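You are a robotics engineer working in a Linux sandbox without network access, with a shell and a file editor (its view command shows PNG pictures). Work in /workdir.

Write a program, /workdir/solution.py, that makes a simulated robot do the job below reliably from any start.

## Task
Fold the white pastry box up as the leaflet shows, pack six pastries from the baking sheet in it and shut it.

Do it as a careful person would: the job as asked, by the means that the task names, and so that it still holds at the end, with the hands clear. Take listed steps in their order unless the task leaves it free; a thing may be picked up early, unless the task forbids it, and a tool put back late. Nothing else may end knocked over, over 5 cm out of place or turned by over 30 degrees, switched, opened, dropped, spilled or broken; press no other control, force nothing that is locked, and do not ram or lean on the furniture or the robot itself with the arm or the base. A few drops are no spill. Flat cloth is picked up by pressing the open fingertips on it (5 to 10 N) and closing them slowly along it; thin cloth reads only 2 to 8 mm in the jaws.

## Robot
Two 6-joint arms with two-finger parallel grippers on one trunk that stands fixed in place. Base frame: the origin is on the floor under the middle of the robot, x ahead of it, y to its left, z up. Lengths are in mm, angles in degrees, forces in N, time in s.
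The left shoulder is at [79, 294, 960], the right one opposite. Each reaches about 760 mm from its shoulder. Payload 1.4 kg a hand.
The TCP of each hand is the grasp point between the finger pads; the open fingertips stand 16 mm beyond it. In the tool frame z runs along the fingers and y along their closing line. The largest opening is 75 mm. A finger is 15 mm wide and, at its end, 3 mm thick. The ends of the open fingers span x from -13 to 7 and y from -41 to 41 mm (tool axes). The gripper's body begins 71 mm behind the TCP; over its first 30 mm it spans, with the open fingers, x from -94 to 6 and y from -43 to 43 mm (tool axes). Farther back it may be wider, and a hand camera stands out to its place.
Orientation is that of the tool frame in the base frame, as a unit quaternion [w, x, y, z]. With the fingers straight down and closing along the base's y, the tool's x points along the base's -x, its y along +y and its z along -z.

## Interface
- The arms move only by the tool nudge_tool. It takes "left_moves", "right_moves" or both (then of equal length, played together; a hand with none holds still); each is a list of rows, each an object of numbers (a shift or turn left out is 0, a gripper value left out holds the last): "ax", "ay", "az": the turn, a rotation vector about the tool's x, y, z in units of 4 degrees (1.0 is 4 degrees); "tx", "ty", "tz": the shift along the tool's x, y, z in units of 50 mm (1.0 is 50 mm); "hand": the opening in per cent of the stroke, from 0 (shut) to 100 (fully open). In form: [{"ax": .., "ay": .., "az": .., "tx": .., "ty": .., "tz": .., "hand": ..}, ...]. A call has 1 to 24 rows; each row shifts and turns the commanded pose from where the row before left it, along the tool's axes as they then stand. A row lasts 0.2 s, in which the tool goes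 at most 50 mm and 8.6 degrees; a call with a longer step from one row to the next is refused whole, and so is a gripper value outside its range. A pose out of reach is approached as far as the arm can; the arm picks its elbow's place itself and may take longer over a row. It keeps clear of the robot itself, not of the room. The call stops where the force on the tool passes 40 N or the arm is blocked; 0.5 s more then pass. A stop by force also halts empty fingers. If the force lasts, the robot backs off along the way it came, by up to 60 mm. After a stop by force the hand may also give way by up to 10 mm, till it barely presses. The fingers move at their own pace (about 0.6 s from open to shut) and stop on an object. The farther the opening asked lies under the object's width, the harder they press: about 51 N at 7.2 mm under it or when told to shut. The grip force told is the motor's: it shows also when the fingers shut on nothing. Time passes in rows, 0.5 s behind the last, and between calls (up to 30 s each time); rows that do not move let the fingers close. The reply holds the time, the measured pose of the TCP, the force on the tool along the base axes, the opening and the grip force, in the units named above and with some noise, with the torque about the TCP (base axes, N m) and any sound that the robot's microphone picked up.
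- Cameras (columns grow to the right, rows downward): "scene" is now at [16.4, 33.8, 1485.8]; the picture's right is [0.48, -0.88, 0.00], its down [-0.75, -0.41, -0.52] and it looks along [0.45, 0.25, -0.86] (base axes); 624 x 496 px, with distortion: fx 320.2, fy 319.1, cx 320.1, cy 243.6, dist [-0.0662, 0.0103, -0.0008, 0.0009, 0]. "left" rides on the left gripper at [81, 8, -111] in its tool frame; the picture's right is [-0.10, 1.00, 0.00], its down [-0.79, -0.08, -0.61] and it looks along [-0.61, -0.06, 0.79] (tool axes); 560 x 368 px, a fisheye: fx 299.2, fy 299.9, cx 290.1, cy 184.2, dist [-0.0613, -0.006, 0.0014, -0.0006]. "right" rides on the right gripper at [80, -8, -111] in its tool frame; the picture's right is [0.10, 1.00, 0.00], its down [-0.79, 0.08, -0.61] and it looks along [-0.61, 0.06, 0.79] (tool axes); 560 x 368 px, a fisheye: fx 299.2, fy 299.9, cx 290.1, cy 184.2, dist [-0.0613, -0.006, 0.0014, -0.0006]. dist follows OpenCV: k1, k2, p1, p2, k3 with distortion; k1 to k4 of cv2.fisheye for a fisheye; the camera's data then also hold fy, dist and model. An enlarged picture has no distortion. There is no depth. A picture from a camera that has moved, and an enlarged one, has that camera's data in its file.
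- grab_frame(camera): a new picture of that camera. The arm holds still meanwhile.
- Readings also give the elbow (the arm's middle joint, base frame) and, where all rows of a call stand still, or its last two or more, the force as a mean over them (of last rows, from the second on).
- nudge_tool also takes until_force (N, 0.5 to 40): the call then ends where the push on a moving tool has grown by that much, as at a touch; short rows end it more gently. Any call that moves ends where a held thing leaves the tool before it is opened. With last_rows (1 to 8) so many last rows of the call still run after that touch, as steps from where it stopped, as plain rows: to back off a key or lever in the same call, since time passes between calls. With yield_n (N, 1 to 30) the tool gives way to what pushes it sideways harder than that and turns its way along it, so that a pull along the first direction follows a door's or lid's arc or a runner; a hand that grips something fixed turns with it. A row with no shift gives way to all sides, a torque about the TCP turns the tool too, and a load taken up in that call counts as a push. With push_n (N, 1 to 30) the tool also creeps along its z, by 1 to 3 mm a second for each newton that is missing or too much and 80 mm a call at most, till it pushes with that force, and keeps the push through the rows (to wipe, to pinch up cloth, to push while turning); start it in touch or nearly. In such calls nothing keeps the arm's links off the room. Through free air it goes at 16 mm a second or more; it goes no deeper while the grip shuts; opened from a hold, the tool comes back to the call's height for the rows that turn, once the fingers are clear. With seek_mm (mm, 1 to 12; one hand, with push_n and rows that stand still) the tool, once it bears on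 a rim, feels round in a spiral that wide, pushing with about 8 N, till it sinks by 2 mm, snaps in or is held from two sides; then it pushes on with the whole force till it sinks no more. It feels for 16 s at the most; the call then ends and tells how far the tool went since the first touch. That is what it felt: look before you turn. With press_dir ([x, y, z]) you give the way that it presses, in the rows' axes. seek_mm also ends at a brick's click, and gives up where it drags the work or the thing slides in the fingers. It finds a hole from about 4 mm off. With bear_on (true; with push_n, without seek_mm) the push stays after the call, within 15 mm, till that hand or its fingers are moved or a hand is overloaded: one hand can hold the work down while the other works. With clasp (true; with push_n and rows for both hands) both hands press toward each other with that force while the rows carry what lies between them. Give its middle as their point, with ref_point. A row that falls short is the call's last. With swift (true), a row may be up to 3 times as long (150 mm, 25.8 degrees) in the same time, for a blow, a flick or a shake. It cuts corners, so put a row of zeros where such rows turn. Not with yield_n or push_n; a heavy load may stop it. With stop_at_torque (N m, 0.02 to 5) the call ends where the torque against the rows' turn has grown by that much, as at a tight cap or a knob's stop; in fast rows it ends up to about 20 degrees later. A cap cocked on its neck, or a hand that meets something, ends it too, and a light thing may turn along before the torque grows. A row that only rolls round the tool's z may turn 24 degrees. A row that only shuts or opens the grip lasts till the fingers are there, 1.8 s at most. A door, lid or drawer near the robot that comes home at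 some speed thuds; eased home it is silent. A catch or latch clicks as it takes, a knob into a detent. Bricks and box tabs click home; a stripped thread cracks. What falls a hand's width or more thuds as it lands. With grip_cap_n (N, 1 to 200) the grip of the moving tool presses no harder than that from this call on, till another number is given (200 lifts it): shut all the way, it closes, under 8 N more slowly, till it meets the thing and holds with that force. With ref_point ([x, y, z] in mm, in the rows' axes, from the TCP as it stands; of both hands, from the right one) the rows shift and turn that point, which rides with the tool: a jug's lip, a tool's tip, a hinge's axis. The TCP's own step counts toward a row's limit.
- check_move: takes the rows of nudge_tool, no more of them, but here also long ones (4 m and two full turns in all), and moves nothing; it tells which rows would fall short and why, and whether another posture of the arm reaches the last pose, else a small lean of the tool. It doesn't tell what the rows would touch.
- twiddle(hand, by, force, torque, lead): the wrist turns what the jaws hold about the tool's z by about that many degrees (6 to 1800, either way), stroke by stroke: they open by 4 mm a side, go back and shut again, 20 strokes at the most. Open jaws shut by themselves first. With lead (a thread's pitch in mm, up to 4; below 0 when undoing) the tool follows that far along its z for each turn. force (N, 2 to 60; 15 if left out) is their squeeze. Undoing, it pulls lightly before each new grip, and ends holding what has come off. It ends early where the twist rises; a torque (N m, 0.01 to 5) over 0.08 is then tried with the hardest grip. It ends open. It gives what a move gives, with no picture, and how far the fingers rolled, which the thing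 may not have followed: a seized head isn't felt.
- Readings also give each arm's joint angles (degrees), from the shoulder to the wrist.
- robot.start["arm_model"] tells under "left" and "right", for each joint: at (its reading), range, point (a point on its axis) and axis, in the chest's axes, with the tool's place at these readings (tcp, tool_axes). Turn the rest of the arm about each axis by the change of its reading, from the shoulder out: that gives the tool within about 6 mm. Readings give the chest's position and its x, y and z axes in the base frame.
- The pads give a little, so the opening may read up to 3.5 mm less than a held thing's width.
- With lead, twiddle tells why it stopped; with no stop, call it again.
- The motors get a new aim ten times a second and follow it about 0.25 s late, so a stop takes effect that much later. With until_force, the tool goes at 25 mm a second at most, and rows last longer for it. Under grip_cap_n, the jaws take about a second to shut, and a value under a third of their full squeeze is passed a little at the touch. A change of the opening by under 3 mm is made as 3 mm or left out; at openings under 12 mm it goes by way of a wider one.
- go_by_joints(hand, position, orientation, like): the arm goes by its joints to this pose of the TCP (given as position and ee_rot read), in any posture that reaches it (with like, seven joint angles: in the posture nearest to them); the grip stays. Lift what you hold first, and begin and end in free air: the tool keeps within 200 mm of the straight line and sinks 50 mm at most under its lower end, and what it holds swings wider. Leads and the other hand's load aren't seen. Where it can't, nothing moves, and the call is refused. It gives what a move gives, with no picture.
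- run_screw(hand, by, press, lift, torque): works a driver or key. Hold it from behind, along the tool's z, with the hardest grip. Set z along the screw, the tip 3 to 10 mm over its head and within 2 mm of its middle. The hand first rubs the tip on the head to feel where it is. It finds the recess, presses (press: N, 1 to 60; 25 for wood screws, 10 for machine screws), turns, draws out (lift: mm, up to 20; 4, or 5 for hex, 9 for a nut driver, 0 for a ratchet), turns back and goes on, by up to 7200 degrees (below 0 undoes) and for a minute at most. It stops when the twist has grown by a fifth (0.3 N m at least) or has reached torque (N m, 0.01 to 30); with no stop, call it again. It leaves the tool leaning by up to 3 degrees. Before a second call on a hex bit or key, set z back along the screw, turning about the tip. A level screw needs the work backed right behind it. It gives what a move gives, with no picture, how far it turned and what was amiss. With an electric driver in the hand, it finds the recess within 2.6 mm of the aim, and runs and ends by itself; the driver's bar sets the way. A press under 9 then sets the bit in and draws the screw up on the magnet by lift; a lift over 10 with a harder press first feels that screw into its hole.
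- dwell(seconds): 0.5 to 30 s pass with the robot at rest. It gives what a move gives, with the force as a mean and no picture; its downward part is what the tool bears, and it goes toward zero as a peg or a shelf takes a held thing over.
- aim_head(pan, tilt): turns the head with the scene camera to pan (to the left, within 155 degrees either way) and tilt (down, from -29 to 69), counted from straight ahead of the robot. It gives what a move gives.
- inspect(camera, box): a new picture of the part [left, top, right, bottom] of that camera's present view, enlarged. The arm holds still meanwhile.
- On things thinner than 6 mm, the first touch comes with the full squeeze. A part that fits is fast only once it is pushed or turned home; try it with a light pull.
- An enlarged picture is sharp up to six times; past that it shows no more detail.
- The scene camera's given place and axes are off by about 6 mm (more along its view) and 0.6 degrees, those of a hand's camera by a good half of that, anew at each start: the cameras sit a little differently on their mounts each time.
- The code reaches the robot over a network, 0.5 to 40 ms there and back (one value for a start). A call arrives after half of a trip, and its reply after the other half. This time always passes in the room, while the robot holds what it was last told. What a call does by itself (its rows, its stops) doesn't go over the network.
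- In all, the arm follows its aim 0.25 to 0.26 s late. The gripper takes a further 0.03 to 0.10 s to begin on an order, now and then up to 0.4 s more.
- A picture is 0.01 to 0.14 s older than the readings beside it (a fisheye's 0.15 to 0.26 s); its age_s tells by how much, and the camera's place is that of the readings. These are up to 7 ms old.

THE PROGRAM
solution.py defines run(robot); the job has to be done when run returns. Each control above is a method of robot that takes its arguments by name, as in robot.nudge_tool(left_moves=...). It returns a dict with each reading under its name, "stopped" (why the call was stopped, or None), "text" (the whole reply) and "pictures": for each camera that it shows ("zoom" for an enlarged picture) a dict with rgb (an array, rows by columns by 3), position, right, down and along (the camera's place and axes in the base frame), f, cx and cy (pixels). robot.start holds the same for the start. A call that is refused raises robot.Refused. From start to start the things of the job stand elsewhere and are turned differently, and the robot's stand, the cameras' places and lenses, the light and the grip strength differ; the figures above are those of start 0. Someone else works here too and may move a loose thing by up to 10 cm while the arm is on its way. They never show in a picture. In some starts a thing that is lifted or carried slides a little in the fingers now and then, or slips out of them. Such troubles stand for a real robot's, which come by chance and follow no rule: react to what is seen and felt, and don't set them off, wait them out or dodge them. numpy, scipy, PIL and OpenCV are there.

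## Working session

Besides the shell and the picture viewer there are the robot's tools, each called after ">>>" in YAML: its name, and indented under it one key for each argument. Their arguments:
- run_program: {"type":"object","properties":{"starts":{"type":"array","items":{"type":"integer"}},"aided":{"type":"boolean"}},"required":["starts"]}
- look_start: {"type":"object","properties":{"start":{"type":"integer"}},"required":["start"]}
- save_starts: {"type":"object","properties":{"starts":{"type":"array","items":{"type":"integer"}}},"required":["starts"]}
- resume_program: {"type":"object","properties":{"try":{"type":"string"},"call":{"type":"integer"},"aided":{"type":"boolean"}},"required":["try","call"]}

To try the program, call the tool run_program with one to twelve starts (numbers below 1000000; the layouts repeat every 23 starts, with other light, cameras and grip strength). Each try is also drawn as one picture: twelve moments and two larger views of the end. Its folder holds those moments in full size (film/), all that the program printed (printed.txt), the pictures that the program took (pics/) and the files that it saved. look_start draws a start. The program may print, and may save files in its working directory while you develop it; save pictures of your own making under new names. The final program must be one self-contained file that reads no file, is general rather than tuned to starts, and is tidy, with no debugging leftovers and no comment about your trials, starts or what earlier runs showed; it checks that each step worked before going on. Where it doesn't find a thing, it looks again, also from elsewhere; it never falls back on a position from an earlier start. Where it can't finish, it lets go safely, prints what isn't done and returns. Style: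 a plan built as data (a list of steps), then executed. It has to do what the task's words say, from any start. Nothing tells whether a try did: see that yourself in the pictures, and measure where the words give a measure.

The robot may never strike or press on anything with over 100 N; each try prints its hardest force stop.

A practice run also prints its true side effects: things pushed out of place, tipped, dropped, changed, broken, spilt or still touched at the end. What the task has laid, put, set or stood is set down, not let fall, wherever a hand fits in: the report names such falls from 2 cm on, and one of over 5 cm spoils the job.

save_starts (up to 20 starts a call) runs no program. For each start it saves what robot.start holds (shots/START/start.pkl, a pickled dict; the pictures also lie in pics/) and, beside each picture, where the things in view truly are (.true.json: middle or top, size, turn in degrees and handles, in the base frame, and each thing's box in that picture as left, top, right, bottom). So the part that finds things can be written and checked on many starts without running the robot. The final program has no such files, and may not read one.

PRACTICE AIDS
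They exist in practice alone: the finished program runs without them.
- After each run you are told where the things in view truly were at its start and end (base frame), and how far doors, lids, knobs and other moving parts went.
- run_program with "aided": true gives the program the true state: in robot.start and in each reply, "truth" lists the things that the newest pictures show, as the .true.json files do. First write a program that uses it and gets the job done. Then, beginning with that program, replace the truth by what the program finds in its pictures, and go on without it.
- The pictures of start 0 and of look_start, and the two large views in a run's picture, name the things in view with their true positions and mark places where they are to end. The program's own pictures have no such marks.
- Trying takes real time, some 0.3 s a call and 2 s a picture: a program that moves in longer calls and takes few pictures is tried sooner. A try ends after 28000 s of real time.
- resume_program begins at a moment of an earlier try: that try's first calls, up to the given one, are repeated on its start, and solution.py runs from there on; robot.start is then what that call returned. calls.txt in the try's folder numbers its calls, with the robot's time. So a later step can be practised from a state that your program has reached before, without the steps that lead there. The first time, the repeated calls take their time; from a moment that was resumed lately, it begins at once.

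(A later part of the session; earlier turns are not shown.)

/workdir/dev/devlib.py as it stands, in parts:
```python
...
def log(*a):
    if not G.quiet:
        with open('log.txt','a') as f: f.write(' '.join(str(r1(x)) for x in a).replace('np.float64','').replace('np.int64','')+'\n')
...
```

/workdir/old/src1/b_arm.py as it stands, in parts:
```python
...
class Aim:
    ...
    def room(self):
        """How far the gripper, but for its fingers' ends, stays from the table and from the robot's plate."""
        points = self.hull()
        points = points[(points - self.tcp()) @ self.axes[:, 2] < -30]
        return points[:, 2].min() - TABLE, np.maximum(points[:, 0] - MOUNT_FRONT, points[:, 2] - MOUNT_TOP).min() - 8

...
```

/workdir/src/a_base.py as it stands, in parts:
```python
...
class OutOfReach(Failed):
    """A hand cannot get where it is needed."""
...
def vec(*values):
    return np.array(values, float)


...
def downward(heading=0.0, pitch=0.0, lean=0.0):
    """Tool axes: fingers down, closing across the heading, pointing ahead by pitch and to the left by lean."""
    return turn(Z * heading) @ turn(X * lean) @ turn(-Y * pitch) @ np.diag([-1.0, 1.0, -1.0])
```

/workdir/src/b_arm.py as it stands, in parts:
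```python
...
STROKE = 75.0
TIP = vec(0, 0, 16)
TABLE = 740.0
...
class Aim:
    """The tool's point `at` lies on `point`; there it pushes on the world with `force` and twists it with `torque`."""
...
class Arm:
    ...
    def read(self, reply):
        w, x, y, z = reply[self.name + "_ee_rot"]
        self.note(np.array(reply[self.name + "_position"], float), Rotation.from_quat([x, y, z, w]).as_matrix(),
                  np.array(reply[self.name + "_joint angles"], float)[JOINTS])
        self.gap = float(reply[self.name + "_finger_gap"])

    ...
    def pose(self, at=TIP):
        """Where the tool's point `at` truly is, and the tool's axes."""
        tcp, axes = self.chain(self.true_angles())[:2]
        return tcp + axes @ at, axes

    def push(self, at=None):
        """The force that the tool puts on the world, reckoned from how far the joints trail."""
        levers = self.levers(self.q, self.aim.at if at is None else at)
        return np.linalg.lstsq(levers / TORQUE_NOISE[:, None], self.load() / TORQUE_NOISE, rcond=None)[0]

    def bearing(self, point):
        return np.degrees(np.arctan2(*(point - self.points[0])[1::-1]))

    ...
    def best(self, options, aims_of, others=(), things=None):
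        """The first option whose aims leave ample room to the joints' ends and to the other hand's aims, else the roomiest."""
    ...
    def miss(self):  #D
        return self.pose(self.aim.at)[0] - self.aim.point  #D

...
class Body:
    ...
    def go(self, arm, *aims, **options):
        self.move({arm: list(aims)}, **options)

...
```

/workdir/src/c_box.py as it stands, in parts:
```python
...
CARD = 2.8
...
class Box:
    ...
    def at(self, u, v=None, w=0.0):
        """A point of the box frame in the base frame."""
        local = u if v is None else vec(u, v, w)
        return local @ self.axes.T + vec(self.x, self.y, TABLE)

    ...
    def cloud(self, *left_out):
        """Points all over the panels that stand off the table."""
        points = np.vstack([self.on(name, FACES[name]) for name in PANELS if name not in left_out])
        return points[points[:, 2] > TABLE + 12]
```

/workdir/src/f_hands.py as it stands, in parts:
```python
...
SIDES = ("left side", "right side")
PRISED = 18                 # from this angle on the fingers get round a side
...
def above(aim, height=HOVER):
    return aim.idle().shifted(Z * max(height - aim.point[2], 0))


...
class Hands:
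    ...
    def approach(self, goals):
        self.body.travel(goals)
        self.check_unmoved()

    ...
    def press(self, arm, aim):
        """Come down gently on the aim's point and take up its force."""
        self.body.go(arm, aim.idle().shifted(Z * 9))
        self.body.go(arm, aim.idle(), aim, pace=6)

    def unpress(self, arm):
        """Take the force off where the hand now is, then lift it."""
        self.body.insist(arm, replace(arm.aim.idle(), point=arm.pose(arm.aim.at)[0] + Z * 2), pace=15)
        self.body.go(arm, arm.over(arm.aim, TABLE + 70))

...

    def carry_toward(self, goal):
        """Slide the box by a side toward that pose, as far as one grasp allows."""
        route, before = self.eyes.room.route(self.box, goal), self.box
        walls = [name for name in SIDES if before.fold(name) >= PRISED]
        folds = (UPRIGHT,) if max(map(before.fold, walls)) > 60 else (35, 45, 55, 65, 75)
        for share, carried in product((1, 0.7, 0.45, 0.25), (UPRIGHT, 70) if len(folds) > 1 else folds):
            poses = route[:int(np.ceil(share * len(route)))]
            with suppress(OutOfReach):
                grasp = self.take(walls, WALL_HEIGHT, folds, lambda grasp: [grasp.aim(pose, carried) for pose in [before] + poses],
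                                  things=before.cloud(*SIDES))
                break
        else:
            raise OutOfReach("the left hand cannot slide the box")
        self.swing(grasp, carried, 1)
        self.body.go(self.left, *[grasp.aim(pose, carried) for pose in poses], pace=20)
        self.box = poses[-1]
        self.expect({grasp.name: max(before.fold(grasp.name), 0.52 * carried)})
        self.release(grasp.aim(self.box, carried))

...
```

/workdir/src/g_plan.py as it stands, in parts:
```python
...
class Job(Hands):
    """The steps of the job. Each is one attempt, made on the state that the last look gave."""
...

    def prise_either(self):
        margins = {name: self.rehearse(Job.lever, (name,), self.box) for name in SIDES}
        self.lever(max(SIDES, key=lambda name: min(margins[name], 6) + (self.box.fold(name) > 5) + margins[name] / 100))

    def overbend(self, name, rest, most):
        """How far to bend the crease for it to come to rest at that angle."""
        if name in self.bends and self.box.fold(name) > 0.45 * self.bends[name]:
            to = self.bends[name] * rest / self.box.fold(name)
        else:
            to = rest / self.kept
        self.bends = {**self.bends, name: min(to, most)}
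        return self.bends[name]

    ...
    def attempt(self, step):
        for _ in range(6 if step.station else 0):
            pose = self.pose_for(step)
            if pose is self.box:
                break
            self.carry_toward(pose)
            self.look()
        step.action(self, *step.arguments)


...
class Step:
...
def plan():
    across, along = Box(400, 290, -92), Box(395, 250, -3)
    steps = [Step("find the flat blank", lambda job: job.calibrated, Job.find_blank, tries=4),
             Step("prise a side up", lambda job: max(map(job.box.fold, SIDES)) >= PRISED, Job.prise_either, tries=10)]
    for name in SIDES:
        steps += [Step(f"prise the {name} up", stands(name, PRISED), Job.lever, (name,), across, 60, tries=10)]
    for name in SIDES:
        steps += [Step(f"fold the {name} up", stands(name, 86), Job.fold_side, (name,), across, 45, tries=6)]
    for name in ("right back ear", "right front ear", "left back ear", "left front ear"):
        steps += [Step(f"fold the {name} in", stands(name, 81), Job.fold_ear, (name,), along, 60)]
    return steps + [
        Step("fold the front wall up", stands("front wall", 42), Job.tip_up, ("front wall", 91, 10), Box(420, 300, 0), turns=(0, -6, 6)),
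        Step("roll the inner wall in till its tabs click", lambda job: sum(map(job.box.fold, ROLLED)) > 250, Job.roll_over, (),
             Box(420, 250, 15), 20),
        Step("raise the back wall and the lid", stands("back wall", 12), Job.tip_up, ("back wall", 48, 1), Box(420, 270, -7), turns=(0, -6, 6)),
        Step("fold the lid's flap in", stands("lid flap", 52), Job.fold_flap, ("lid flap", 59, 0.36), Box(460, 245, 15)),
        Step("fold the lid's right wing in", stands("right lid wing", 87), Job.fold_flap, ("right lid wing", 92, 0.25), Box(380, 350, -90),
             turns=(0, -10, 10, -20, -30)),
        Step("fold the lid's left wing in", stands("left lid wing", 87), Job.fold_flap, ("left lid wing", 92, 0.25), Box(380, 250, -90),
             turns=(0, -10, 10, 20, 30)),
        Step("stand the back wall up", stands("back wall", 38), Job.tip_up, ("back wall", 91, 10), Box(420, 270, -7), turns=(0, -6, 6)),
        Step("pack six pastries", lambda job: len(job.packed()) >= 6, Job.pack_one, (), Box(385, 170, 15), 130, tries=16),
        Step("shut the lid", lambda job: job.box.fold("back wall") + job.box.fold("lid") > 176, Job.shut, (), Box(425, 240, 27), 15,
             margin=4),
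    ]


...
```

```bash
cd /workdir; python3 - <<'E'
p='src/f_hands.py'; s=open(p).read()
s=s.replace('''    def carry_toward(self, goal):
        """Slide the box by a side toward that pose, as far as one grasp allows."""
''','''    def drag_toward(self, goal, force=10):
        """Press both open fingertips on the blank and slide it toward that pose, as far as one touch allows."""
        arm, route, before = self.left, self.eyes.room.route(self.box, goal), self.box

        def aims(option, poses):
            lean, swing, spot = option
            axes = before.axes.T @ downward(arm.bearing(before.at(*spot)) + swing, lean)
            path = [Aim(pose.at(*spot, CARD), pose.axes @ axes, STROKE, TIP + X * 6, -Z * force) for pose in [before] + poses]
            return [above(path[0], TABLE + 50)] + path + [above(path[-1], TABLE + 50)]

        spots = [(0, 0), (0, 70), (0, -60), (55, 0), (-55, 0), (0, 150)]
        for share in (1, 0.7, 0.45, 0.25):
            poses = route[:int(np.ceil(share * len(route)))]
            with suppress(OutOfReach):
                option = arm.best(product((8, 18, 30), (0, 35, -35, 70, -70), spots), lambda option: aims(option, poses), things=before.cloud())
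                break
        else:
            raise OutOfReach("the left hand cannot slide the blank")
        log('  drag', option, share, vec(poses[-1].x, poses[-1].y, poses[-1].yaw))  #D
        over, first, *path, _ = aims(option, poses)
        self.approach({arm: over})
        self.press(arm, first)
        self.box = poses[-1]
        self.body.go(arm, *path, pace=18, rest=2)
        log('    dragged', arm.miss(), arm.push())  #D
        self.unpress(arm)

    def carry_toward(self, goal):
        """Slide the box by a side toward that pose, as far as one grasp allows."""
''')
open(p,'w').write(s)
p='src/g_plan.py'; s=open(p).read()
s=s.replace('''            self.carry_toward(pose)
''','''            slide = self.carry_toward if max(map(self.box.fold, SIDES)) > 60 else self.drag_toward
            slide(pose)
''')
s=s.replace('''    steps = [Step("find the flat blank", lambda job: job.calibrated, Job.find_blank, tries=4),
             Step("prise a side up", lambda job: max(map(job.box.fold, SIDES)) >= PRISED, Job.prise_either, tries=10)]
''','''    steps = [Step("find the flat blank", lambda job: job.calibrated, Job.find_blank, tries=4)]
''')
i=s.index('    def prise_either'); j=s.index('    def overbend')
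s=s[:i]+s[j:]
open(p,'w').write(s)
E
dev/mk 'G.help=True'; (OMP_NUM_THREADS=1 python3 dev/fake.py 11 > /tmp/o1 2>&1 & OMP_NUM_THREADS=1 python3 dev/fake.py 2 > /tmp/o2 2>&1; wait); cat /tmp/o1 /tmp/o2; head -30 /tmp/dry11/log.txt; head -20 /tmp/dry2/log.txt
```

```text
built
all done
11 pastries 6 DONE 492 calls 1025 s; cpu 31 failed 0 !! 1 carries 11
prise the left side up: there is no place for the box at which the hands can do this
prise the left side up: there is no place for the box at which the hands can do this
prise the left side up: there is no place for the box at which the hands can do this
prise the left side up: there is no place for the box at which the hands can do this
prise the left side up: there is no place for the box at which the hands can do this
prise the left side up: there is no place for the box at which the hands can do this
prise the left side up: there is no place for the box at which the hands can do this
prise the left side up: there is no place for the box at which the hands can do this
prise the left side up: there is no place for the box at which the hands can do this
prise the left side up: there is no place for the box at which the hands can do this
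Not done: prise the left side up
2 pastries 6 NOT 22 calls 62 s; cpu 5 failed 10 !! 0 carries 0
== 0 find the flat blank (call 0)
[21 61s] [518. 181. 147.] leeway 88.8
== 1 prise the left side up (call 21)
  pose [400. 290. -92.]  margin 12.0 of 1
  drag (8, 0, (0, 0)) 1 [400. 290. 268.]
    dragged [-1.5  0.6 -0.2] [-0.3  0.1 -0.6]
[30 81s] [400. 290. 268.] leeway 43.0
  pose [400. 290. 268.] here margin 15.0 of 1
  lever ((-25.0), 1) 0.0 gap 42.6 exp 51.6 [-0.9 -2.  -1.5]
[39 98s] [400. 290. 268.] leeway 43.0
  pose [400. 290. 268.] here margin 15.0 of 1
  lever ((-25.0), 1) 12.0 gap 59.0 exp 68.0 [-0.9 -1.9 -1.4]
[48 114s] [400. 290. 268.] leeway 43.0
== 2 prise the right side up (call 50)
  pose [400. 290. 268.] here margin 15.0 of 1
  lever ((25.0), -1) 0.0 gap 42.6 exp 51.6 [-0.8  2.  -1.5]
[57 133s] [400. 290. 268.] leeway 43.0
  pose [400. 290. 268.] here margin 15.0 of 1
  lever ((25.0), -1) 12.0 gap 59.0 exp 68.0 [-0.8  1.9 -1.4]
[66 151s] [400. 290. 268.] leeway 43.0
== 3 fold the left side up (call 70)
  pose [400. 290. 268.] here margin 15.0 of 1
  take (Grasp(name='left side', length=43.1, side=-1, along=0, slant=0, depth=14.0), 55)
  pinch 2.5 [ 1.  -2.2  1.4] [-0.4  0.3  0.1]
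    bent 131.6 [ 0.5 -1.3 -1.5] [0.2 0.1 0.1]
[76 178s] [400. 290. 268.] leeway 43.0
  pose [400. 290. 268.] here margin 15.0 of 1
  take (Grasp(name='left side', length=43.1, side=-1, along=0, slant=0, depth=14.0), 89)
  pinch 2.5 [-0.1 -0.8  1. ] [-0.3 -0.2 -0.3]
    bent 148.3 [ 0.7 -1.4 -1.8] [ 0.1 -0.1 -0. ]
== 0 find the flat blank (call 0)
[22 62s] [544. 107. -20.] leeway 21.6
== 1 prise the left side up (call 22)
  pose [544. 107. -20.] here margin 2.0 of 18
FAILED prise the left side up there is no place for the box at which the hands can do this
[22 62s] [544. 107. -20.] leeway 21.6
  pose [544. 107. -20.] here margin 2.0 of 18
FAILED prise the left side up there is no place for the box at which the hands can do this
[22 62s] [544. 107. -20.] leeway 21.6
  pose [544. 107. -20.] here margin 2.0 of 18
FAILED prise the left side up there is no place for the box at which the hands can do this
[22 62s] [544. 107. -20.] leeway 21.6
  pose [544. 107. -20.] here margin 2.0 of 18
FAILED prise the left side up there is no place for the box at which the hands can do this
[22 62s] [544. 107. -20.] leeway 21.6
  pose [544. 107. -20.] here margin 2.0 of 18
FAILED prise the left side up there is no place for the box at which the hands can do this
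[22 62s] [544. 107. -20.] leeway 21.6
  pose [544. 107. -20.] here margin 2.0 of 18
FAILED prise the left side up there is no place for the box at which the hands can do this
```

```bash
cd /workdir; dev/mk 'G.help=True; G.stop=7'; cat dev/lg
```

```text
built
#!/bin/bash
# last log, without the folds named by the first argument
d=$(ls -d /workdir/runs/*|tail -${2:-1}|head -1); date -u +%H:%M; sed -E "s/ (${1:-zz})\??=-?[0-9.]+//g; s/Grasp\(name=|length=|, depth//g" $d/log.txt | cut -c1-170
```

>>> run_program:
  starts: [2,11,15,21]
  aided: true

```text
start 2: the program ran to its end; ended at 1285 s after 901 calls; force stops 1, the hardest at 40 N; side effects: none; picture: runs/060_start2/film.png
truly, at the start (base frame, mm): white pastry box middle [544.0, 107.0, 741.0], turned -20.0 degrees; pastry middle [479.0, -227.0, 753.0], turned 78.0 degrees; white pastry box inside top [544.0, 109.0, 743.0], turned -20.0 degrees; pastry middle [386.0, -167.0, 753.0], turned 56.0 degrees; pastry middle [419.0, -320.0, 753.0], turned 129.0 degrees; pastry middle [462.0, -151.0, 753.0], turned -37.0 degrees; pastry middle [403.0, -243.0, 753.0], turned -44.0 degrees; pastry middle [495.0, -303.0, 753.0], turned -13.0 degrees; white pastry box left front ear middle [394.0, 54.0, 741.0], turned to -0.0 degrees (shut 90.0, open 0.0); white pastry box left side middle [428.0, 149.0, 741.0], turned to 0.0 degrees (shut 90.0, open 0.0); white pastry box inner wall middle [494.0, -32.0, 741.0], turned to 0.0 degrees (shut 90.0, open 0.0); white pastry box wall top middle [502.0, -9.0, 741.0], turned to -0.0 degrees (shut 90.0, open 0.0); white pastry box front wall middle [511.0, 15.0, 741.0], turned to -0.0 degrees (shut 90.0, open 0.0); white pastry box left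 back ear middle [461.0, 241.0, 741.0], turned to 0.0 degrees (shut 90.0, open 0.0); baking sheet middle [441.0, -235.0, 744.0], turned 102.0 degrees; white pastry box back wall middle [577.0, 200.0, 741.0], turned to -0.0 degrees (shut 90.0, open 0.0)
truly, at the end (base frame, mm): white pastry box middle [415.0, 278.0, 742.0], turned -91.0 degrees; pastry middle [479.0, -227.0, 753.0], turned 78.0 degrees; white pastry box inside top [416.0, 278.0, 743.0], turned -91.0 degrees; pastry middle [386.0, -167.0, 753.0], turned 56.0 degrees; pastry middle [419.0, -320.0, 753.0], turned 129.0 degrees; pastry middle [462.0, -151.0, 753.0], turned -37.0 degrees; pastry middle [403.0, -243.0, 753.0], turned -44.0 degrees; pastry middle [495.0, -303.0, 753.0], turned -13.0 degrees; white pastry box left front ear middle [316.0, 388.0, 763.0], turned to -11.5 degrees (shut 90.0, open 0.0); white pastry box left side middle [416.0, 381.0, 763.0], turned to 86.3 degrees (shut 90.0, open 0.0); white pastry box wall top middle [291.0, 280.0, 742.0], turned to -0.0 degrees (shut 90.0, open 0.0); white pastry box inner wall middle [267.0, 280.0, 742.0], turned to -0.0 degrees (shut 90.0, open 0.0); white pastry box front wall middle [316.0, 280.0, 742.0], turned to 0.4 degrees (shut 90.0, open 0.0); white pastry box left back ear middle [513.0, 385.0, 763.0], turned to -11.7 degrees (shut 90.0, open 0.0); baking sheet middle [441.0, -235.0, 744.0], turned 102.0 degrees; white pastry box back wall middle [513.0, 277.0, 742.0], turned to -0.1 degrees (shut 90.0, open 0.0)
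truly, parts that move: white pastry box left front ear turns from 90 (shut) to 0 (open) degrees: -0 at the start, -27.6 to 0.1 on the way, -11.5 at the end; white pastry box left side turns from 90 (shut) to 0 (open) degrees: 0 at the start, 0 to 147.7 on the way, 86.3 at the end; white pastry box inner wall turns from 90 (shut) to 0 (open) degrees: 0 at the start, 0 to 0 on the way, -0 at the end; white pastry box wall top turns from 90 (shut) to 0 (open) degrees: -0 at the start, -0 to -0 on the way, -0 at the end; white pastry box front wall turns from 90 (shut) to 0 (open) degrees: -0 at the start, -0 to 0.4 on the way, 0.4 at the end; white pastry box left back ear turns from 90 (shut) to 0 (open) degrees: 0 at the start, -27.8 to 0.1 on the way, -11.7 at the end; white pastry box back wall turns from 90 (shut) to 0 (open) degrees: -0 at the start, -0.6 to 0.5 on the way, -0.1 at the end; white pastry box left lid wing turns from 90 (shut) to 0 (open) degrees: 0 at the start, 0 to 0 on the way, 0 at the end
prise the right side up: a move was stopped in row 8 (left hand): the arm was blocked (hand on something outside); the commanded pose is now the measured one
prise the right side up: a move was stopped in row 4 (left hand): the force on the tool passed its limit at 40 N (the readings are from after the stop); the commanded pose is now the measured one
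fold the right side up: there is no place for the box at which the hands can do this
fold the right side up: there is no place for the box at which the hands can do this
fold the right side up: there is no place for the box at which the hands can do this
fold the right side up: there is no place for the box at which the hands can do this
fold the right side up: there is no place for the box at which the hands can do this
Not done: fold the right side up

start 11: the program ran to its end; ended at 1258 s after 901 calls; force stops 0; side effects: none; picture: runs/060_start11/film.png
truly, at the start (base frame, mm): white pastry box middle [518.0, 181.0, 741.0], turned 147.0 degrees; pastry middle [442.0, -256.0, 753.0], turned 3.0 degrees; white pastry box inside top [517.0, 179.0, 743.0], turned 147.0 degrees; pastry middle [553.0, -390.0, 753.0], turned -163.0 degrees; pastry middle [411.0, -327.0, 753.0], turned -139.0 degrees; pastry middle [514.0, -287.0, 753.0], turned -170.0 degrees; pastry middle [482.0, -359.0, 753.0], turned -48.0 degrees; pastry middle [585.0, -319.0, 753.0], turned -70.0 degrees; white pastry box right lid wing middle [317.0, 80.0, 741.0], turned to 0.0 degrees (shut 90.0, open 0.0); white pastry box lid flap middle [365.0, -54.0, 741.0], turned to 0.0 degrees (shut 90.0, open 0.0); white pastry box lid middle [414.0, 20.0, 741.0], turned to 0.0 degrees (shut 90.0, open 0.0); white pastry box right back ear middle [361.0, 166.0, 741.0], turned to 0.0 degrees (shut 90.0, open 0.0); white pastry box back wall middle [464.0, 98.0, 741.0], turned to -0.0 degrees (shut 90.0, open 0.0); white pastry box left lid wing middle [507.0, -44.0, 741.0], turned to 0.0 degrees (shut 90.0, open 0.0); white pastry box right side middle [414.0,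 248.0, 741.0], turned to 0.0 degrees (shut 90.0, open 0.0); white pastry box left back ear middle [568.0, 32.0, 741.0], turned to 0.0 degrees (shut 90.0, open 0.0)
truly, at the end (base frame, mm): white pastry box middle [517.0, 388.0, 742.0], turned 171.0 degrees; pastry middle [442.0, -256.0, 753.0], turned 3.0 degrees; white pastry box inside top [517.0, 386.0, 743.0], turned 171.0 degrees; pastry middle [553.0, -390.0, 753.0], turned -163.0 degrees; pastry middle [411.0, -327.0, 753.0], turned -139.0 degrees; pastry middle [514.0, -287.0, 753.0], turned -170.0 degrees; pastry middle [482.0, -359.0, 753.0], turned -48.0 degrees; pastry middle [585.0, -319.0, 753.0], turned -70.0 degrees; white pastry box right front ear middle [412.0, 506.0, 742.0], turned to -0.0 degrees (shut 90.0, open 0.0); white pastry box right side middle [396.0, 407.0, 742.0], turned to 0.0 degrees (shut 90.0, open 0.0); white pastry box right back ear middle [381.0, 311.0, 742.0], turned to 0.0 degrees (shut 90.0, open 0.0); white pastry box front wall middle [533.0, 485.0, 742.0], turned to 0.0 degrees (shut 90.0, open 0.0); white pastry box wall top middle [537.0, 510.0, 742.0], turned to -0.0 degrees (shut 90.0, open 0.0); white pastry box inner wall middle [541.0, 534.0, 742.0], turned to -0.0 degrees (shut 90.0, open 0.0); baking sheet middle [498.0, -323.0, 744.0], turned -24.0 degrees; white pastry box back wall middle [502.0, 291.0, 742.0], turned to -0.0 degrees (shut 90.0, open 0.0)
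truly, parts that move: white pastry box right lid wing turns from 90 (shut) to 0 (open) degrees: 0 at the start, 0 to 0.1 on the way, 0.1 at the end; white pastry box lid flap turns from 90 (shut) to 0 (open) degrees: 0 at the start, 0 to 0 on the way, -0 at the end; white pastry box lid turns from 90 (shut) to 0 (open) degrees: 0 at the start, 0 to 0 on the way, 0 at the end; white pastry box right back ear turns from 90 (shut) to 0 (open) degrees: 0 at the start, 0 to 0 on the way, 0 at the end; white pastry box back wall turns from 90 (shut) to 0 (open) degrees: -0 at the start, -0 to -0 on the way, -0 at the end; white pastry box left lid wing turns from 90 (shut) to 0 (open) degrees: 0 at the start, 0 to 0.1 on the way, 0.1 at the end; white pastry box right side turns from 90 (shut) to 0 (open) degrees: 0 at the start, 0 to 0 on the way, 0 at the end; white pastry box left back ear turns from 90 (shut) to 0 (open) degrees: 0 at the start, 0 to 0 on the way, 0 at the end
prise the left side up: the left hand finds no way to the work
prise the left side up: the left hand finds no way to the work
prise the left side up: the left hand finds no way to the work
prise the left side up: the left hand finds no way to the work
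prise the left side up: the left hand finds no way to the work
prise the left side up: the left hand finds no way to the work
prise the left side up: the left hand finds no way to the work
prise the left side up: the left hand finds no way to the work
prise the left side up: the left hand finds no way to the work
prise the left side up: the left hand finds no way to the work
Not done: prise the left side up

start 15: the program ran to its end; ended at 911 s after 591 calls; force stops 0; side effects: none; picture: runs/060_start15/film.png
truly, at the start (base frame, mm): white pastry box middle [499.0, 205.0, 741.0], turned -6.0 degrees; pastry middle [410.0, -127.0, 753.0], turned -70.0 degrees; white pastry box inside top [500.0, 206.0, 743.0], turned -6.0 degrees; pastry middle [401.0, -205.0, 753.0], turned 118.0 degrees; pastry middle [323.0, -196.0, 753.0], turned -120.0 degrees; pastry middle [315.0, -274.0, 753.0], turned 124.0 degrees; pastry middle [332.0, -119.0, 753.0], turned 148.0 degrees; pastry middle [392.0, -282.0, 753.0], turned -143.0 degrees; white pastry box left front ear middle [367.0, 117.0, 741.0], turned to -0.0 degrees (shut 90.0, open 0.0); baking sheet middle [362.0, -200.0, 744.0], turned -96.0 degrees; white pastry box left side middle [377.0, 217.0, 741.0], turned to 0.0 degrees (shut 90.0, open 0.0); white pastry box inner wall middle [485.0, 58.0, 741.0], turned to 0.0 degrees (shut 90.0, open 0.0); white pastry box wall top middle [487.0, 82.0, 741.0], turned to -0.0 degrees (shut 90.0, open 0.0); white pastry box front wall middle [490.0, 107.0, 741.0], turned to -0.0 degrees (shut 90.0, open 0.0); white pastry box left back ear middle [387.0, 314.0, 741.0], turned to 0.0 degrees (shut 90.0, open 0.0); white pastry box right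 front ear middle [612.0, 93.0, 741.0], turned to -0.0 degrees (shut 90.0, open 0.0)
truly, at the end (base frame, mm): white pastry box middle [393.0, 290.0, 742.0], turned -90.0 degrees; pastry middle [410.0, -127.0, 753.0], turned -70.0 degrees; white pastry box inside top [394.0, 290.0, 743.0], turned -90.0 degrees; pastry middle [401.0, -205.0, 753.0], turned 118.0 degrees; pastry middle [323.0, -196.0, 753.0], turned -120.0 degrees; pastry middle [315.0, -274.0, 753.0], turned 124.0 degrees; pastry middle [332.0, -119.0, 753.0], turned 148.0 degrees; pastry middle [392.0, -282.0, 753.0], turned -143.0 degrees; white pastry box left front ear middle [293.0, 398.0, 763.0], turned to -12.1 degrees (shut 90.0, open 0.0); white pastry box left side middle [393.0, 392.0, 763.0], turned to 87.8 degrees (shut 90.0, open 0.0); white pastry box wall top middle [270.0, 290.0, 742.0], turned to -0.0 degrees (shut 90.0, open 0.0); white pastry box inner wall middle [245.0, 290.0, 742.0], turned to -0.0 degrees (shut 90.0, open 0.0); white pastry box front wall middle [294.0, 290.0, 742.0], turned to 0.1 degrees (shut 90.0, open 0.0); white pastry box left back ear middle [490.0, 397.0, 763.0], turned to -12.3 degrees (shut 90.0, open 0.0); white pastry box back wall middle [491.0, 289.0, 742.0], turned to -0.1 degrees (shut 90.0, open 0.0); baking sheet middle [362.0, -200.0, 744.0], turned -96.0 degrees
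truly, parts that move: white pastry box left front ear turns from 90 (shut) to 0 (open) degrees: -0 at the start, -27.8 to -0 on the way, -12.1 at the end; white pastry box left side turns from 90 (shut) to 0 (open) degrees: 0 at the start, 0 to 148.2 on the way, 87.8 at the end; white pastry box inner wall turns from 90 (shut) to 0 (open) degrees: 0 at the start, 0 to 0 on the way, -0 at the end; white pastry box wall top turns from 90 (shut) to 0 (open) degrees: -0 at the start, -0 to -0 on the way, -0 at the end; white pastry box front wall turns from 90 (shut) to 0 (open) degrees: -0 at the start, -0 to 0.8 on the way, 0.1 at the end; white pastry box left back ear turns from 90 (shut) to 0 (open) degrees: 0 at the start, -28.2 to 0.1 on the way, -12.3 at the end; white pastry box right front ear turns from 90 (shut) to 0 (open) degrees: -0 at the start, -20.5 to -0 on the way, -7.9 at the end; white pastry box left lid wing turns from 90 (shut) to 0 (open) degrees: 0 at the start, 0 to 0 on the way, 0 at the end
find the flat blank: the left hand did not see the blank where it lay
prise the right side up: a move was stopped in row 8 (left hand): the arm was blocked (hand on something outside); the commanded pose is now the measured one
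prise the right side up: a move was stopped in row 7 (left hand): the arm was blocked; the commanded pose is now the measured one
fold the right side up: the fingers missed the card
fold the right side up: there is no place for the box at which the hands can do this
fold the right side up: there is no place for the box at which the hands can do this
fold the right side up: there is no place for the box at which the hands can do this
fold the right side up: there is no place for the box at which the hands can do this
Not done: fold the right side up

start 21: the program ran to its end; ended at 952 s after 618 calls; force stops 0; side effects: none; picture: runs/060_start21/film.png
truly, at the start (base frame, mm): white pastry box middle [483.0, 147.0, 741.0], turned -30.0 degrees; pastry middle [408.0, -331.0, 753.0], turned 73.0 degrees; white pastry box inside top [484.0, 149.0, 743.0], turned -30.0 degrees; pastry middle [462.0, -275.0, 753.0], turned -100.0 degrees; pastry middle [464.0, -385.0, 753.0], turned -69.0 degrees; pastry middle [572.0, -272.0, 753.0], turned -93.0 degrees; pastry middle [518.0, -329.0, 753.0], turned 22.0 degrees; pastry middle [516.0, -218.0, 753.0], turned 0.0 degrees; white pastry box left front ear middle [326.0, 123.0, 741.0], turned to -0.0 degrees (shut 90.0, open 0.0); white pastry box inner wall middle [409.0, 20.0, 741.0], turned to 0.0 degrees (shut 90.0, open 0.0); white pastry box wall top middle [421.0, 41.0, 741.0], turned to -0.0 degrees (shut 90.0, open 0.0); white pastry box front wall middle [433.0, 63.0, 741.0], turned to -0.0 degrees (shut 90.0, open 0.0); white pastry box left side middle [377.0, 210.0, 741.0], turned to 0.0 degrees (shut 90.0, open 0.0); white pastry box right front ear middle [539.0, -1.0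, 741.0], turned to -0.0 degrees (shut 90.0, open 0.0); white pastry box left back ear middle [426.0, 294.0, 741.0], turned to 0.0 degrees (shut 90.0, open 0.0); white pastry box back wall middle [533.0, 232.0, 741.0], turned to -0.0 degrees (shut 90.0, open 0.0)
truly, at the end (base frame, mm): white pastry box middle [382.0, 232.0, 742.0], turned -4.0 degrees; pastry middle [408.0, -331.0, 753.0], turned 73.0 degrees; white pastry box inside top [382.0, 234.0, 743.0], turned -4.0 degrees; pastry middle [462.0, -275.0, 753.0], turned -100.0 degrees; pastry middle [464.0, -385.0, 753.0], turned -69.0 degrees; pastry middle [572.0, -272.0, 753.0], turned -93.0 degrees; pastry middle [518.0, -329.0, 753.0], turned 22.0 degrees; pastry middle [516.0, -218.0, 753.0], turned 0.0 degrees; white pastry box left lid wing middle [283.0, 434.0, 742.0], turned to 0.2 degrees (shut 90.0, open 0.0); white pastry box lid flap middle [403.0, 511.0, 742.0], turned to 0.1 degrees (shut 90.0, open 0.0); white pastry box lid middle [396.0, 423.0, 742.0], turned to 0.1 degrees (shut 90.0, open 0.0); white pastry box left back ear middle [281.0, 337.0, 763.0], turned to -13.9 degrees (shut 90.0, open 0.0); white pastry box back wall middle [389.0, 330.0, 742.0], turned to -0.0 degrees (shut 90.0, open 0.0); white pastry box right lid wing middle [509.0, 417.0, 742.0], turned to 0.4 degrees (shut 90.0, open 0.0); white pastry box right back ear middle [465.0, 299.0, 763.0], turned to 90.1 degrees (shut 90.0, open 0.0); white pastry box left side middle [280.0, 239.0, 763.0], turned to 87.7 degrees (shut 90.0, open 0.0)
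truly, parts that move: white pastry box left front ear turns from 90 (shut) to 0 (open) degrees: -0 at the start, -29.7 to 0.1 on the way, -13.5 at the end; white pastry box inner wall turns from 90 (shut) to 0 (open) degrees: 0 at the start, 0 to 0.9 on the way, 0 at the end; white pastry box wall top turns from 90 (shut) to 0 (open) degrees: -0 at the start, -0 to 0.4 on the way, 0.2 at the end; white pastry box front wall turns from 90 (shut) to 0 (open) degrees: -0 at the start, -0.9 to 0.4 on the way, -0.3 at the end; white pastry box left side turns from 90 (shut) to 0 (open) degrees: 0 at the start, 0 to 148.6 on the way, 87.7 at the end; white pastry box right front ear turns from 90 (shut) to 0 (open) degrees: -0 at the start, -32.2 to 151.1 on the way, 90.1 at the end; white pastry box left back ear turns from 90 (shut) to 0 (open) degrees: 0 at the start, -30.4 to 0 on the way, -13.9 at the end; white pastry box back wall turns from 90 (shut) to 0 (open) degrees: -0 at the start, -0.7 to 0.4 on the way, -0 at the end
fold the right back ear in: the fingers missed the card
all done
```

```bash
cd /workdir; cut -c1-190 runs/060_start2/log.txt | head -90
```

```text
== 0 find the flat blank (call 0)
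   left 186 214 [ -5.7 -17.3   0.3]
   left 152 162 [ -3.9 -18.   -1.7]
   left 184 189 [ -3.4 -15.8  -3.9]
   left 84 89 [ -3.8 -18.4  -0.6]
   left 174 180 [ -5.3 -17.2  -2.6]
   left 132 143 [ -8.1 -22.3  -0.3]
   left 158 167 [ -6.3 -18.4  -1. ]
   left 133 148 [ -8.8 -20.4  -2.6]
   right 272 291 [ -2.3 -35.7   3.4]
   right 184 244 [ -8.5 -29.    0.5]
   right 242 252 [ -9.1 -31.2  -7.9]
   right 65 73 [ -3.9 -21.7  -6.7]
   right 150 296 [  4.4 -24.7   1.1]
   right 84 95 [  0.8 -22.6  -2.7]
   right 150 165 [  7.1 -23.8   9.6]
   right 9 103 [ 1.5  1.2 -6.2]
  arms rms 0.9 n 13 [ 0.2 -0.9  0.2  0.5  0.5  1.6] [-0.7 -0.9 -0.5  3.2 -0.1 -4.3] [ 3.8 16.8 -0.1]
  head [-6.7  1.8  8.5  0.7 -0.3  0.2] 349 366
  gauge [-5.6 -4.   0.2]
[44 71s] blank [538.1 103.1 -19.8]
[46 71s] q348/366 [538.1 103.2 -19.8]  | err [ 0.  0. -0.] 
== 1 prise the left side up (call 46)
  pose [400. 290. -92.]  margin 12.0 of 1
  drag (8, 0, (-55, 0)) 1 [400. 290. -92.]
    dragged [  5.8 -25.6   2.3] [  0.1   4.1 -11.8]
[59 93s] q320/340 [466.7 218.2 -39.3]  | err [ 0.7  0.3 -0.6] 
  pose [400. 290. -92.]  margin 12.0 of 1
  drag (8, 0, (0, 0)) 1 [400. 290. -92.]
    dragged [ 22.6 -22.5   1.8] [-1.3  3.5 -8.9]
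[72 111s] q325/346 [445.6 245.9 -43.2]  | err [ 0.6  0.2 -0.5] 
  pose [400. 290. -92.]  margin 12.0 of 1
  drag (8, 0, (0, 0)) 1 [400. 290. -92.]
    dragged [ 16.5 -21.1   1.1] [-1.2  3.1 -8.9]
[85 128s] q326/345 [444.7 248.8 -43.5]  | err [ 1.   0.2 -0.6] 
  pose [400. 290. -92.]  margin 12.0 of 1
  drag (8, 0, (0, 0)) 1 [400. 290. -92.]
    dragged [ 15.4 -20.9   1.1] [-0.8  2.8 -9.2]
[98 145s] q324/345 [444.2 249.9 -43.6]  | err [ 0.8  0.2 -0.6] 
  pose [400. 290. -92.]  margin 12.0 of 1
  drag (8, 0, (0, 0)) 1 [400. 290. -92.]
    dragged [ 14.5 -21.2   1.1] [-1.  3. -9.]
[111 162s] q324/345 [444.1 250.6 -43.6]  | err [ 0.7  0.3 -0.5] 
  pose [400. 290. -92.]  margin 12.0 of 1
  drag (8, 0, (0, 0)) 1 [400. 290. -92.]
    dragged [ 14.9 -19.4   1.2] [-1.   2.7 -9.2]
[124 179s] q325/344 [443.6 251.8 -43.8]  | err [ 0.8  0.4 -0.3] 
  lever ((-25.0), 1) 0.0 gap 52.0 exp 51.6 [-4.7 -0.9 -0.5]
[137 198s] q321/340 [444.6 251.3 -43.7] ls=15 | err [ 0.9  0.3 -0.5] 
  pose [400. 290. -92.]  margin 12.0 of 1
  drag (8, 0, (0, 0)) 1 [400. 290. -92.]
    dragged [ 15.1 -19.7   1.3] [-0.9  2.8 -9.3]
[150 216s] q320/339 [444.1 252.2 -43.8]  | err [ 0.8  0.3 -0.5] 
  pose [400. 290. -92.]  margin 12.0 of 1
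  drag (8, 0, (0, 0)) 1 [400. 290. -92.]
    dragged [ 14.2 -20.    1.2] [-1.   2.9 -9.1]
[163 234s] q320/339 [443.9 252.8 -43.9]  | err [ 0.9  0.4 -0.3] 
  pose [400. 290. -92.]  margin 12.0 of 1
  drag (8, 0, (0, 0)) 1 [400. 290. -92.]
    dragged [ 15.2 -19.8   1.3] [-0.9  2.7 -9.4]
[176 252s] q320/339 [443.6 253.3 -44. ]  | err [ 0.6  0.4 -0.4] 
  pose [400. 290. -92.]  margin 12.0 of 1
  drag (8, 0, (0, 0)) 1 [400. 290. -92.]
    dragged [ 14.2 -19.    1.1] [-0.8  2.6 -9.3]
[189 271s] q321/339 [443.4 253.8 -44. ]  | err [ 0.7  0.3 -0.5] 
  pose [400. 290. -92.]  margin 12.0 of 1
  drag (8, 0, (0, 0)) 1 [400. 290. -92.]
    dragged [ 14.2 -19.5   1.2] [-0.8  2.7 -9.4]
[202 289s] q320/339 [443.2 254.3 -44. ]  | err [ 1.2  0.4 -0.5] 
  pose [400. 290. -92.]  margin 12.0 of 1
  drag (8, 0, (0, 0)) 1 [400. 290. -92.]
    dragged [ 12.6 -18.    1.2] [-0.7  2.4 -9.6]
[215 307s] q319/338 [443.  254.7 -44.1]  | err [ 1.   0.3 -0.4] 
  lever ((-25.0), 1) 14.8 gap 66.8 exp 68.0 [-4.8 -1.7 -0.5]
[228 326s] q313/330 [444.7 253.8 -43.9] ls=39 | err [ 0.9  0.4 -0.4] 
== 2 prise the right side up (call 228)
  pose [400. 290. -92.]  margin 12.0 of 1
  drag (8, 0, (0, 0)) 1 [400. 290. -92.]
    dragged [ 14.9 -17.9   1.3] [-0.7  2.3 -9.7]
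[241 343s] q310/328 [443.1 255.4 -44.3]  | err [ 1.   0.6 -0.3] 
  pose [400. 290. -92.]  margin 12.0 of 1
  drag (8, 0, (0, 0)) 1 [400. 290. -92.]
    dragged [ 13.1 -17.9   1.5] [-0.5  2.3 -9.9]
[254 362s] q311/328 [442.7 256.  -44.3]  | err [ 0.8  0.4 -0.6] 
  pose [400. 290. -92.]  margin 12.0 of 1
  drag (8, 0, (0, 0)) 1 [400. 290. -92.]
    dragged [ 13.  -18.4   1.5] [-0.6  2.3 -9.9]
[267 380s] q310/328 [442.4 256.4 -44.4]  | err [ 0.8  0.7 -0.4] 
  pose [400. 290. -92.]  margin 12.0 of 1
  drag (8, 0, (0, 0)) 1 [400. 290. -92.]
```

```bash
cd /workdir; cut -c1-190 runs/060_start11/log.txt | sed -n 18,50p; echo; cut -c1-190 runs/060_start21/log.txt | sed -n 18,90p
```

```text
  arms rms 0.8 n 13 [-0.4 -1.4  0.7  0.2  0.9 -2.4] [ 0.3 -0.8 -0.1 -1.3 -1.2 -1.7] [-5.3 14.   1.6]
  head [-4.5  3.7  2.  -0.2 -0.1  1.5] 304 340
  gauge [-2.9  6.7  1.1]
[46 78s] blank [514.6 187.5 148.2]
[48 78s] q309/347 [514.6 187.7 148.2]  | err [-0.   0.1  0. ] 
== 1 prise the left side up (call 48)
  pose [400. 290. -92.]  margin 12.0 of 1
  drag (8, 0, (0, 70)) 1 [400. 290. 268.]
    dragged [ 10.4 -21.    3.1] [-1.2  3.2 -9. ]
[62 101s] q295/331 [480.5 256.9 151.4]  | err [-0.3  0.1  0.1] 
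  pose [400. 290. -92.]  margin 12.0 of 1
  drag (8, 0, (0, 70)) 1 [400. 290. 268.]
    dragged [ -0.2 -29.2   2.2] [-0.3  4.2 -8.8]
[76 122s] q324/364 [507.8 347.4 165.2]  | err [-0.7 -0.2  0.2] 
  pose [400. 290. -92.]  margin 12.0 of 1
  drag (8, 0, (0, 70)) 1 [400. 290. 268.]
    dragged [ -8.3 -30.4   3.2] [  0.7   4.1 -10.1]
[90 143s] q321/363 [512.6 366.8 168. ]  | err [-0.9 -0.3  0.2] 
  pose [400. 290. -92.]  margin 12.0 of 1
  drag (8, 0, (0, 70)) 1 [400. 290. 268.]
    dragged [ -7.3 -27.8   3.4] [  0.5   3.7 -10.2]
[104 163s] q325/363 [512.1 371.6 169.1]  | err [-0.6 -0.3  0.2] 
  pose [400. 290. -92.]  margin 12.0 of 1
  drag (8, 0, (0, 70)) 1 [400. 290. 268.]
    dragged [ -5.2 -26.6   2.7] [ 0.2  3.7 -9.8]
[118 183s] q326/363 [511.6 374.7 169.9]  | err [-0.9 -0.3 -0. ] 
  pose [400. 290. -92.]  margin 12.0 of 1
  drag (8, 0, (0, 70)) 1 [400. 290. 268.]
    dragged [ -4.9 -23.9   2.9] [  0.5   3.3 -10.4]
[132 203s] q327/363 [511.5 377.  170.4]  | err [-0.7 -0.6  0.2] 
FAILED prise the left side up the left hand finds no way to the work
[134 203s] q327/363 [511.4 377.1 170.4]  | err [-0.8 -0.6  0.2] 
  pose [400. 290. -92.]  margin 12.0 of 1

  arms rms 0.9 n 16 [-0.8 -0.7  0.1  1.2 -1.1  1.1] [ 1.1 -0.9 -0.3  0.7  2.2  2.4] [-3.3  1.6  0.4]
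  head [-7.4  2.8 11.7 -0.3 -0.1  0.2] 333 351
  gauge [-6.6  1.6  0.4]
[45 70s] blank [476.7 149.1 -29.9]
[47 70s] q333/351 [476.8 149.1 -29.9]  | err [ 0.1 -0.   0. ] 
== 1 prise the left side up (call 47)
  pose [400. 290. -92.]  margin 12.0 of 1
  drag (8, 0, (0, 0)) 1 [400. 290. -92.]
    dragged [ 17.4 -25.8   3. ] [-0.6  4.4 -9.9]
[60 91s] q311/332 [432.5 241.4 -41.4]  | err [0.  0.  0.2] 
  pose [400. 290. -92.]  margin 12.0 of 1
  drag (8, 0, (0, 0)) 1 [400. 290. -92.]
    dragged [ 16.7 -22.7   1.3] [-0.9  4.  -8.9]
[73 110s] q296/316 [404.1 270.5 -46.9]  | err [-0.1  0.3  0. ] 
  pose [400. 290. -92.]  margin 12.0 of 1
  drag (8, 0, (0, 0)) 1 [400. 290. -92.]
    dragged [-23.9  -4.9   3.5] [  2.2   1.1 -14.4]
[86 128s] q295/315 [402.8 270.5 -47.2]  | err [-0.   0.2  0. ] 
  pose [400. 290. -92.]  margin 12.0 of 1
  drag (8, 0, (0, 0)) 1 [400. 290. -92.]
    dragged [-22.7  -4.5   3.2] [  2.1   1.1 -14.2]
[99 146s] q294/315 [402.2 270.7 -47.5]  | err [-0.1 -0.1 -0. ] 
  pose [400. 290. -92.]  margin 12.0 of 1
  drag (8, 0, (0, 0)) 1 [400. 290. -92.]
    dragged [-26.   -4.2   3.8] [  2.5   1.1 -14.8]
[112 165s] q297/316 [401.5 270.8 -47.6]  | err [ 0.   0.  -0.1] 
  pose [400. 290. -92.]  margin 12.0 of 1
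  drag (8, 0, (0, 0)) 1 [400. 290. -92.]
    dragged [-24.4  -3.9   3.5] [  2.4   1.1 -14.5]
[125 183s] q294/315 [400.5 270.8 -47.8]  | err [ 0.  -0.1 -0.2] 
  lever ((-25.0), 1) 0.0 gap 49.2 exp 51.6 [-3.  -0.9 -0. ]
[138 202s] q295/316 [402.6 269.6 -47.9] ls=14 | err [-0.   0.4 -0. ] 
  pose [400. 290. -92.]  margin 12.0 of 1
  drag (8, 0, (0, 0)) 1 [400. 290. -92.]
    dragged [-23.2  -4.8   3.6] [  2.3   1.2 -14.6]
[151 219s] q299/317 [401.6 269.8 -48.2]  | err [ 0.1 -0.  -0. ] 
  pose [400. 290. -92.]  margin 12.0 of 1
  drag (8, 0, (0, 0)) 1 [400. 290. -92.]
    dragged [-25.5  -4.9   3.4] [  2.3   1.2 -14.5]
[164 238s] q299/317 [401.5 269.9 -48.3]  | err [0.3 0.2 0.1] 
  pose [400. 290. -92.]  margin 12.0 of 1
  drag (8, 0, (0, 0)) 1 [400. 290. -92.]
    dragged [-25.9  -5.1   3.6] [  2.4   1.2 -14.7]
[177 256s] q298/317 [401.  270.1 -48.4]  | err [ 0.2  0.3 -0.1] 
  pose [400. 290. -92.]  margin 12.0 of 1
  drag (8, 0, (0, 0)) 1 [400. 290. -92.]
    dragged [-27.1  -4.4   3.9] [  2.5   1.2 -15. ]
[190 273s] q298/317 [400.9 270.3 -48.4]  | err [ 0.1 -0.  -0.3] 
  pose [400. 290. -92.]  margin 12.0 of 1
  drag (8, 0, (0, 0)) 1 [400. 290. -92.]
    dragged [-25.7  -3.4   3.7] [  2.4   1.1 -14.5]
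[203 291s] q296/316 [400.5 270.4 -48.6]  | err [ 0.1 -0.  -0.1] 
  pose [400. 290. -92.]  margin 12.0 of 1
  drag (8, 0, (0, 0)) 1 [400. 290. -92.]
    dragged [-26.6  -3.5   4. ] [  2.5   1.3 -14.7]
[216 308s] q296/316 [400.3 270.6 -48.7]  | err [-0.2  0.2 -0.2] 
  lever ((-25.0), 1) 13.9 gap 62.2 exp 68.0 [-2.4  0.5  0.1]
[229 327s] q300/321 [407.4 265.4 -48.3] ls=31 | err [ 0.1  0.1 -0. ] 
== 2 prise the right side up (call 229)
  pose [400. 290. -92.]  margin 12.0 of 1
  drag (8, 0, (0, 0)) 1 [400. 290. -92.]
    dragged [-22.2  -7.5   3.6] [  2.3   1.7 -14.5]
[242 345s] q293/313 [404.5 266.7 -48.7]  | err [ 0.1  0.2 -0.2] 
  pose [400. 290. -92.]  margin 12.0 of 1
  drag (8, 0, (0, 0)) 1 [400. 290. -92.]
    dragged [-24.3  -6.9   4. ] [  2.3   1.8 -14.6]
[255 363s] q293/313 [403.4 267.1 -49. ]  | err [-0.2 -0.  -0.2] 
  pose [400. 290. -92.]  margin 12.0 of 1
  drag (8, 0, (0, 0)) 1 [400. 290. -92.]
    dragged [-25.   -6.2   3.7] [  2.2   1.5 -14.4]
[268 380s] q291/311 [402.3 267.8 -49.3]  | err [0.1 0.  0. ] 
  pose [400. 290. -92.]  margin 12.0 of 1
  drag (8, 0, (0, 0)) 1 [400. 290. -92.]
```

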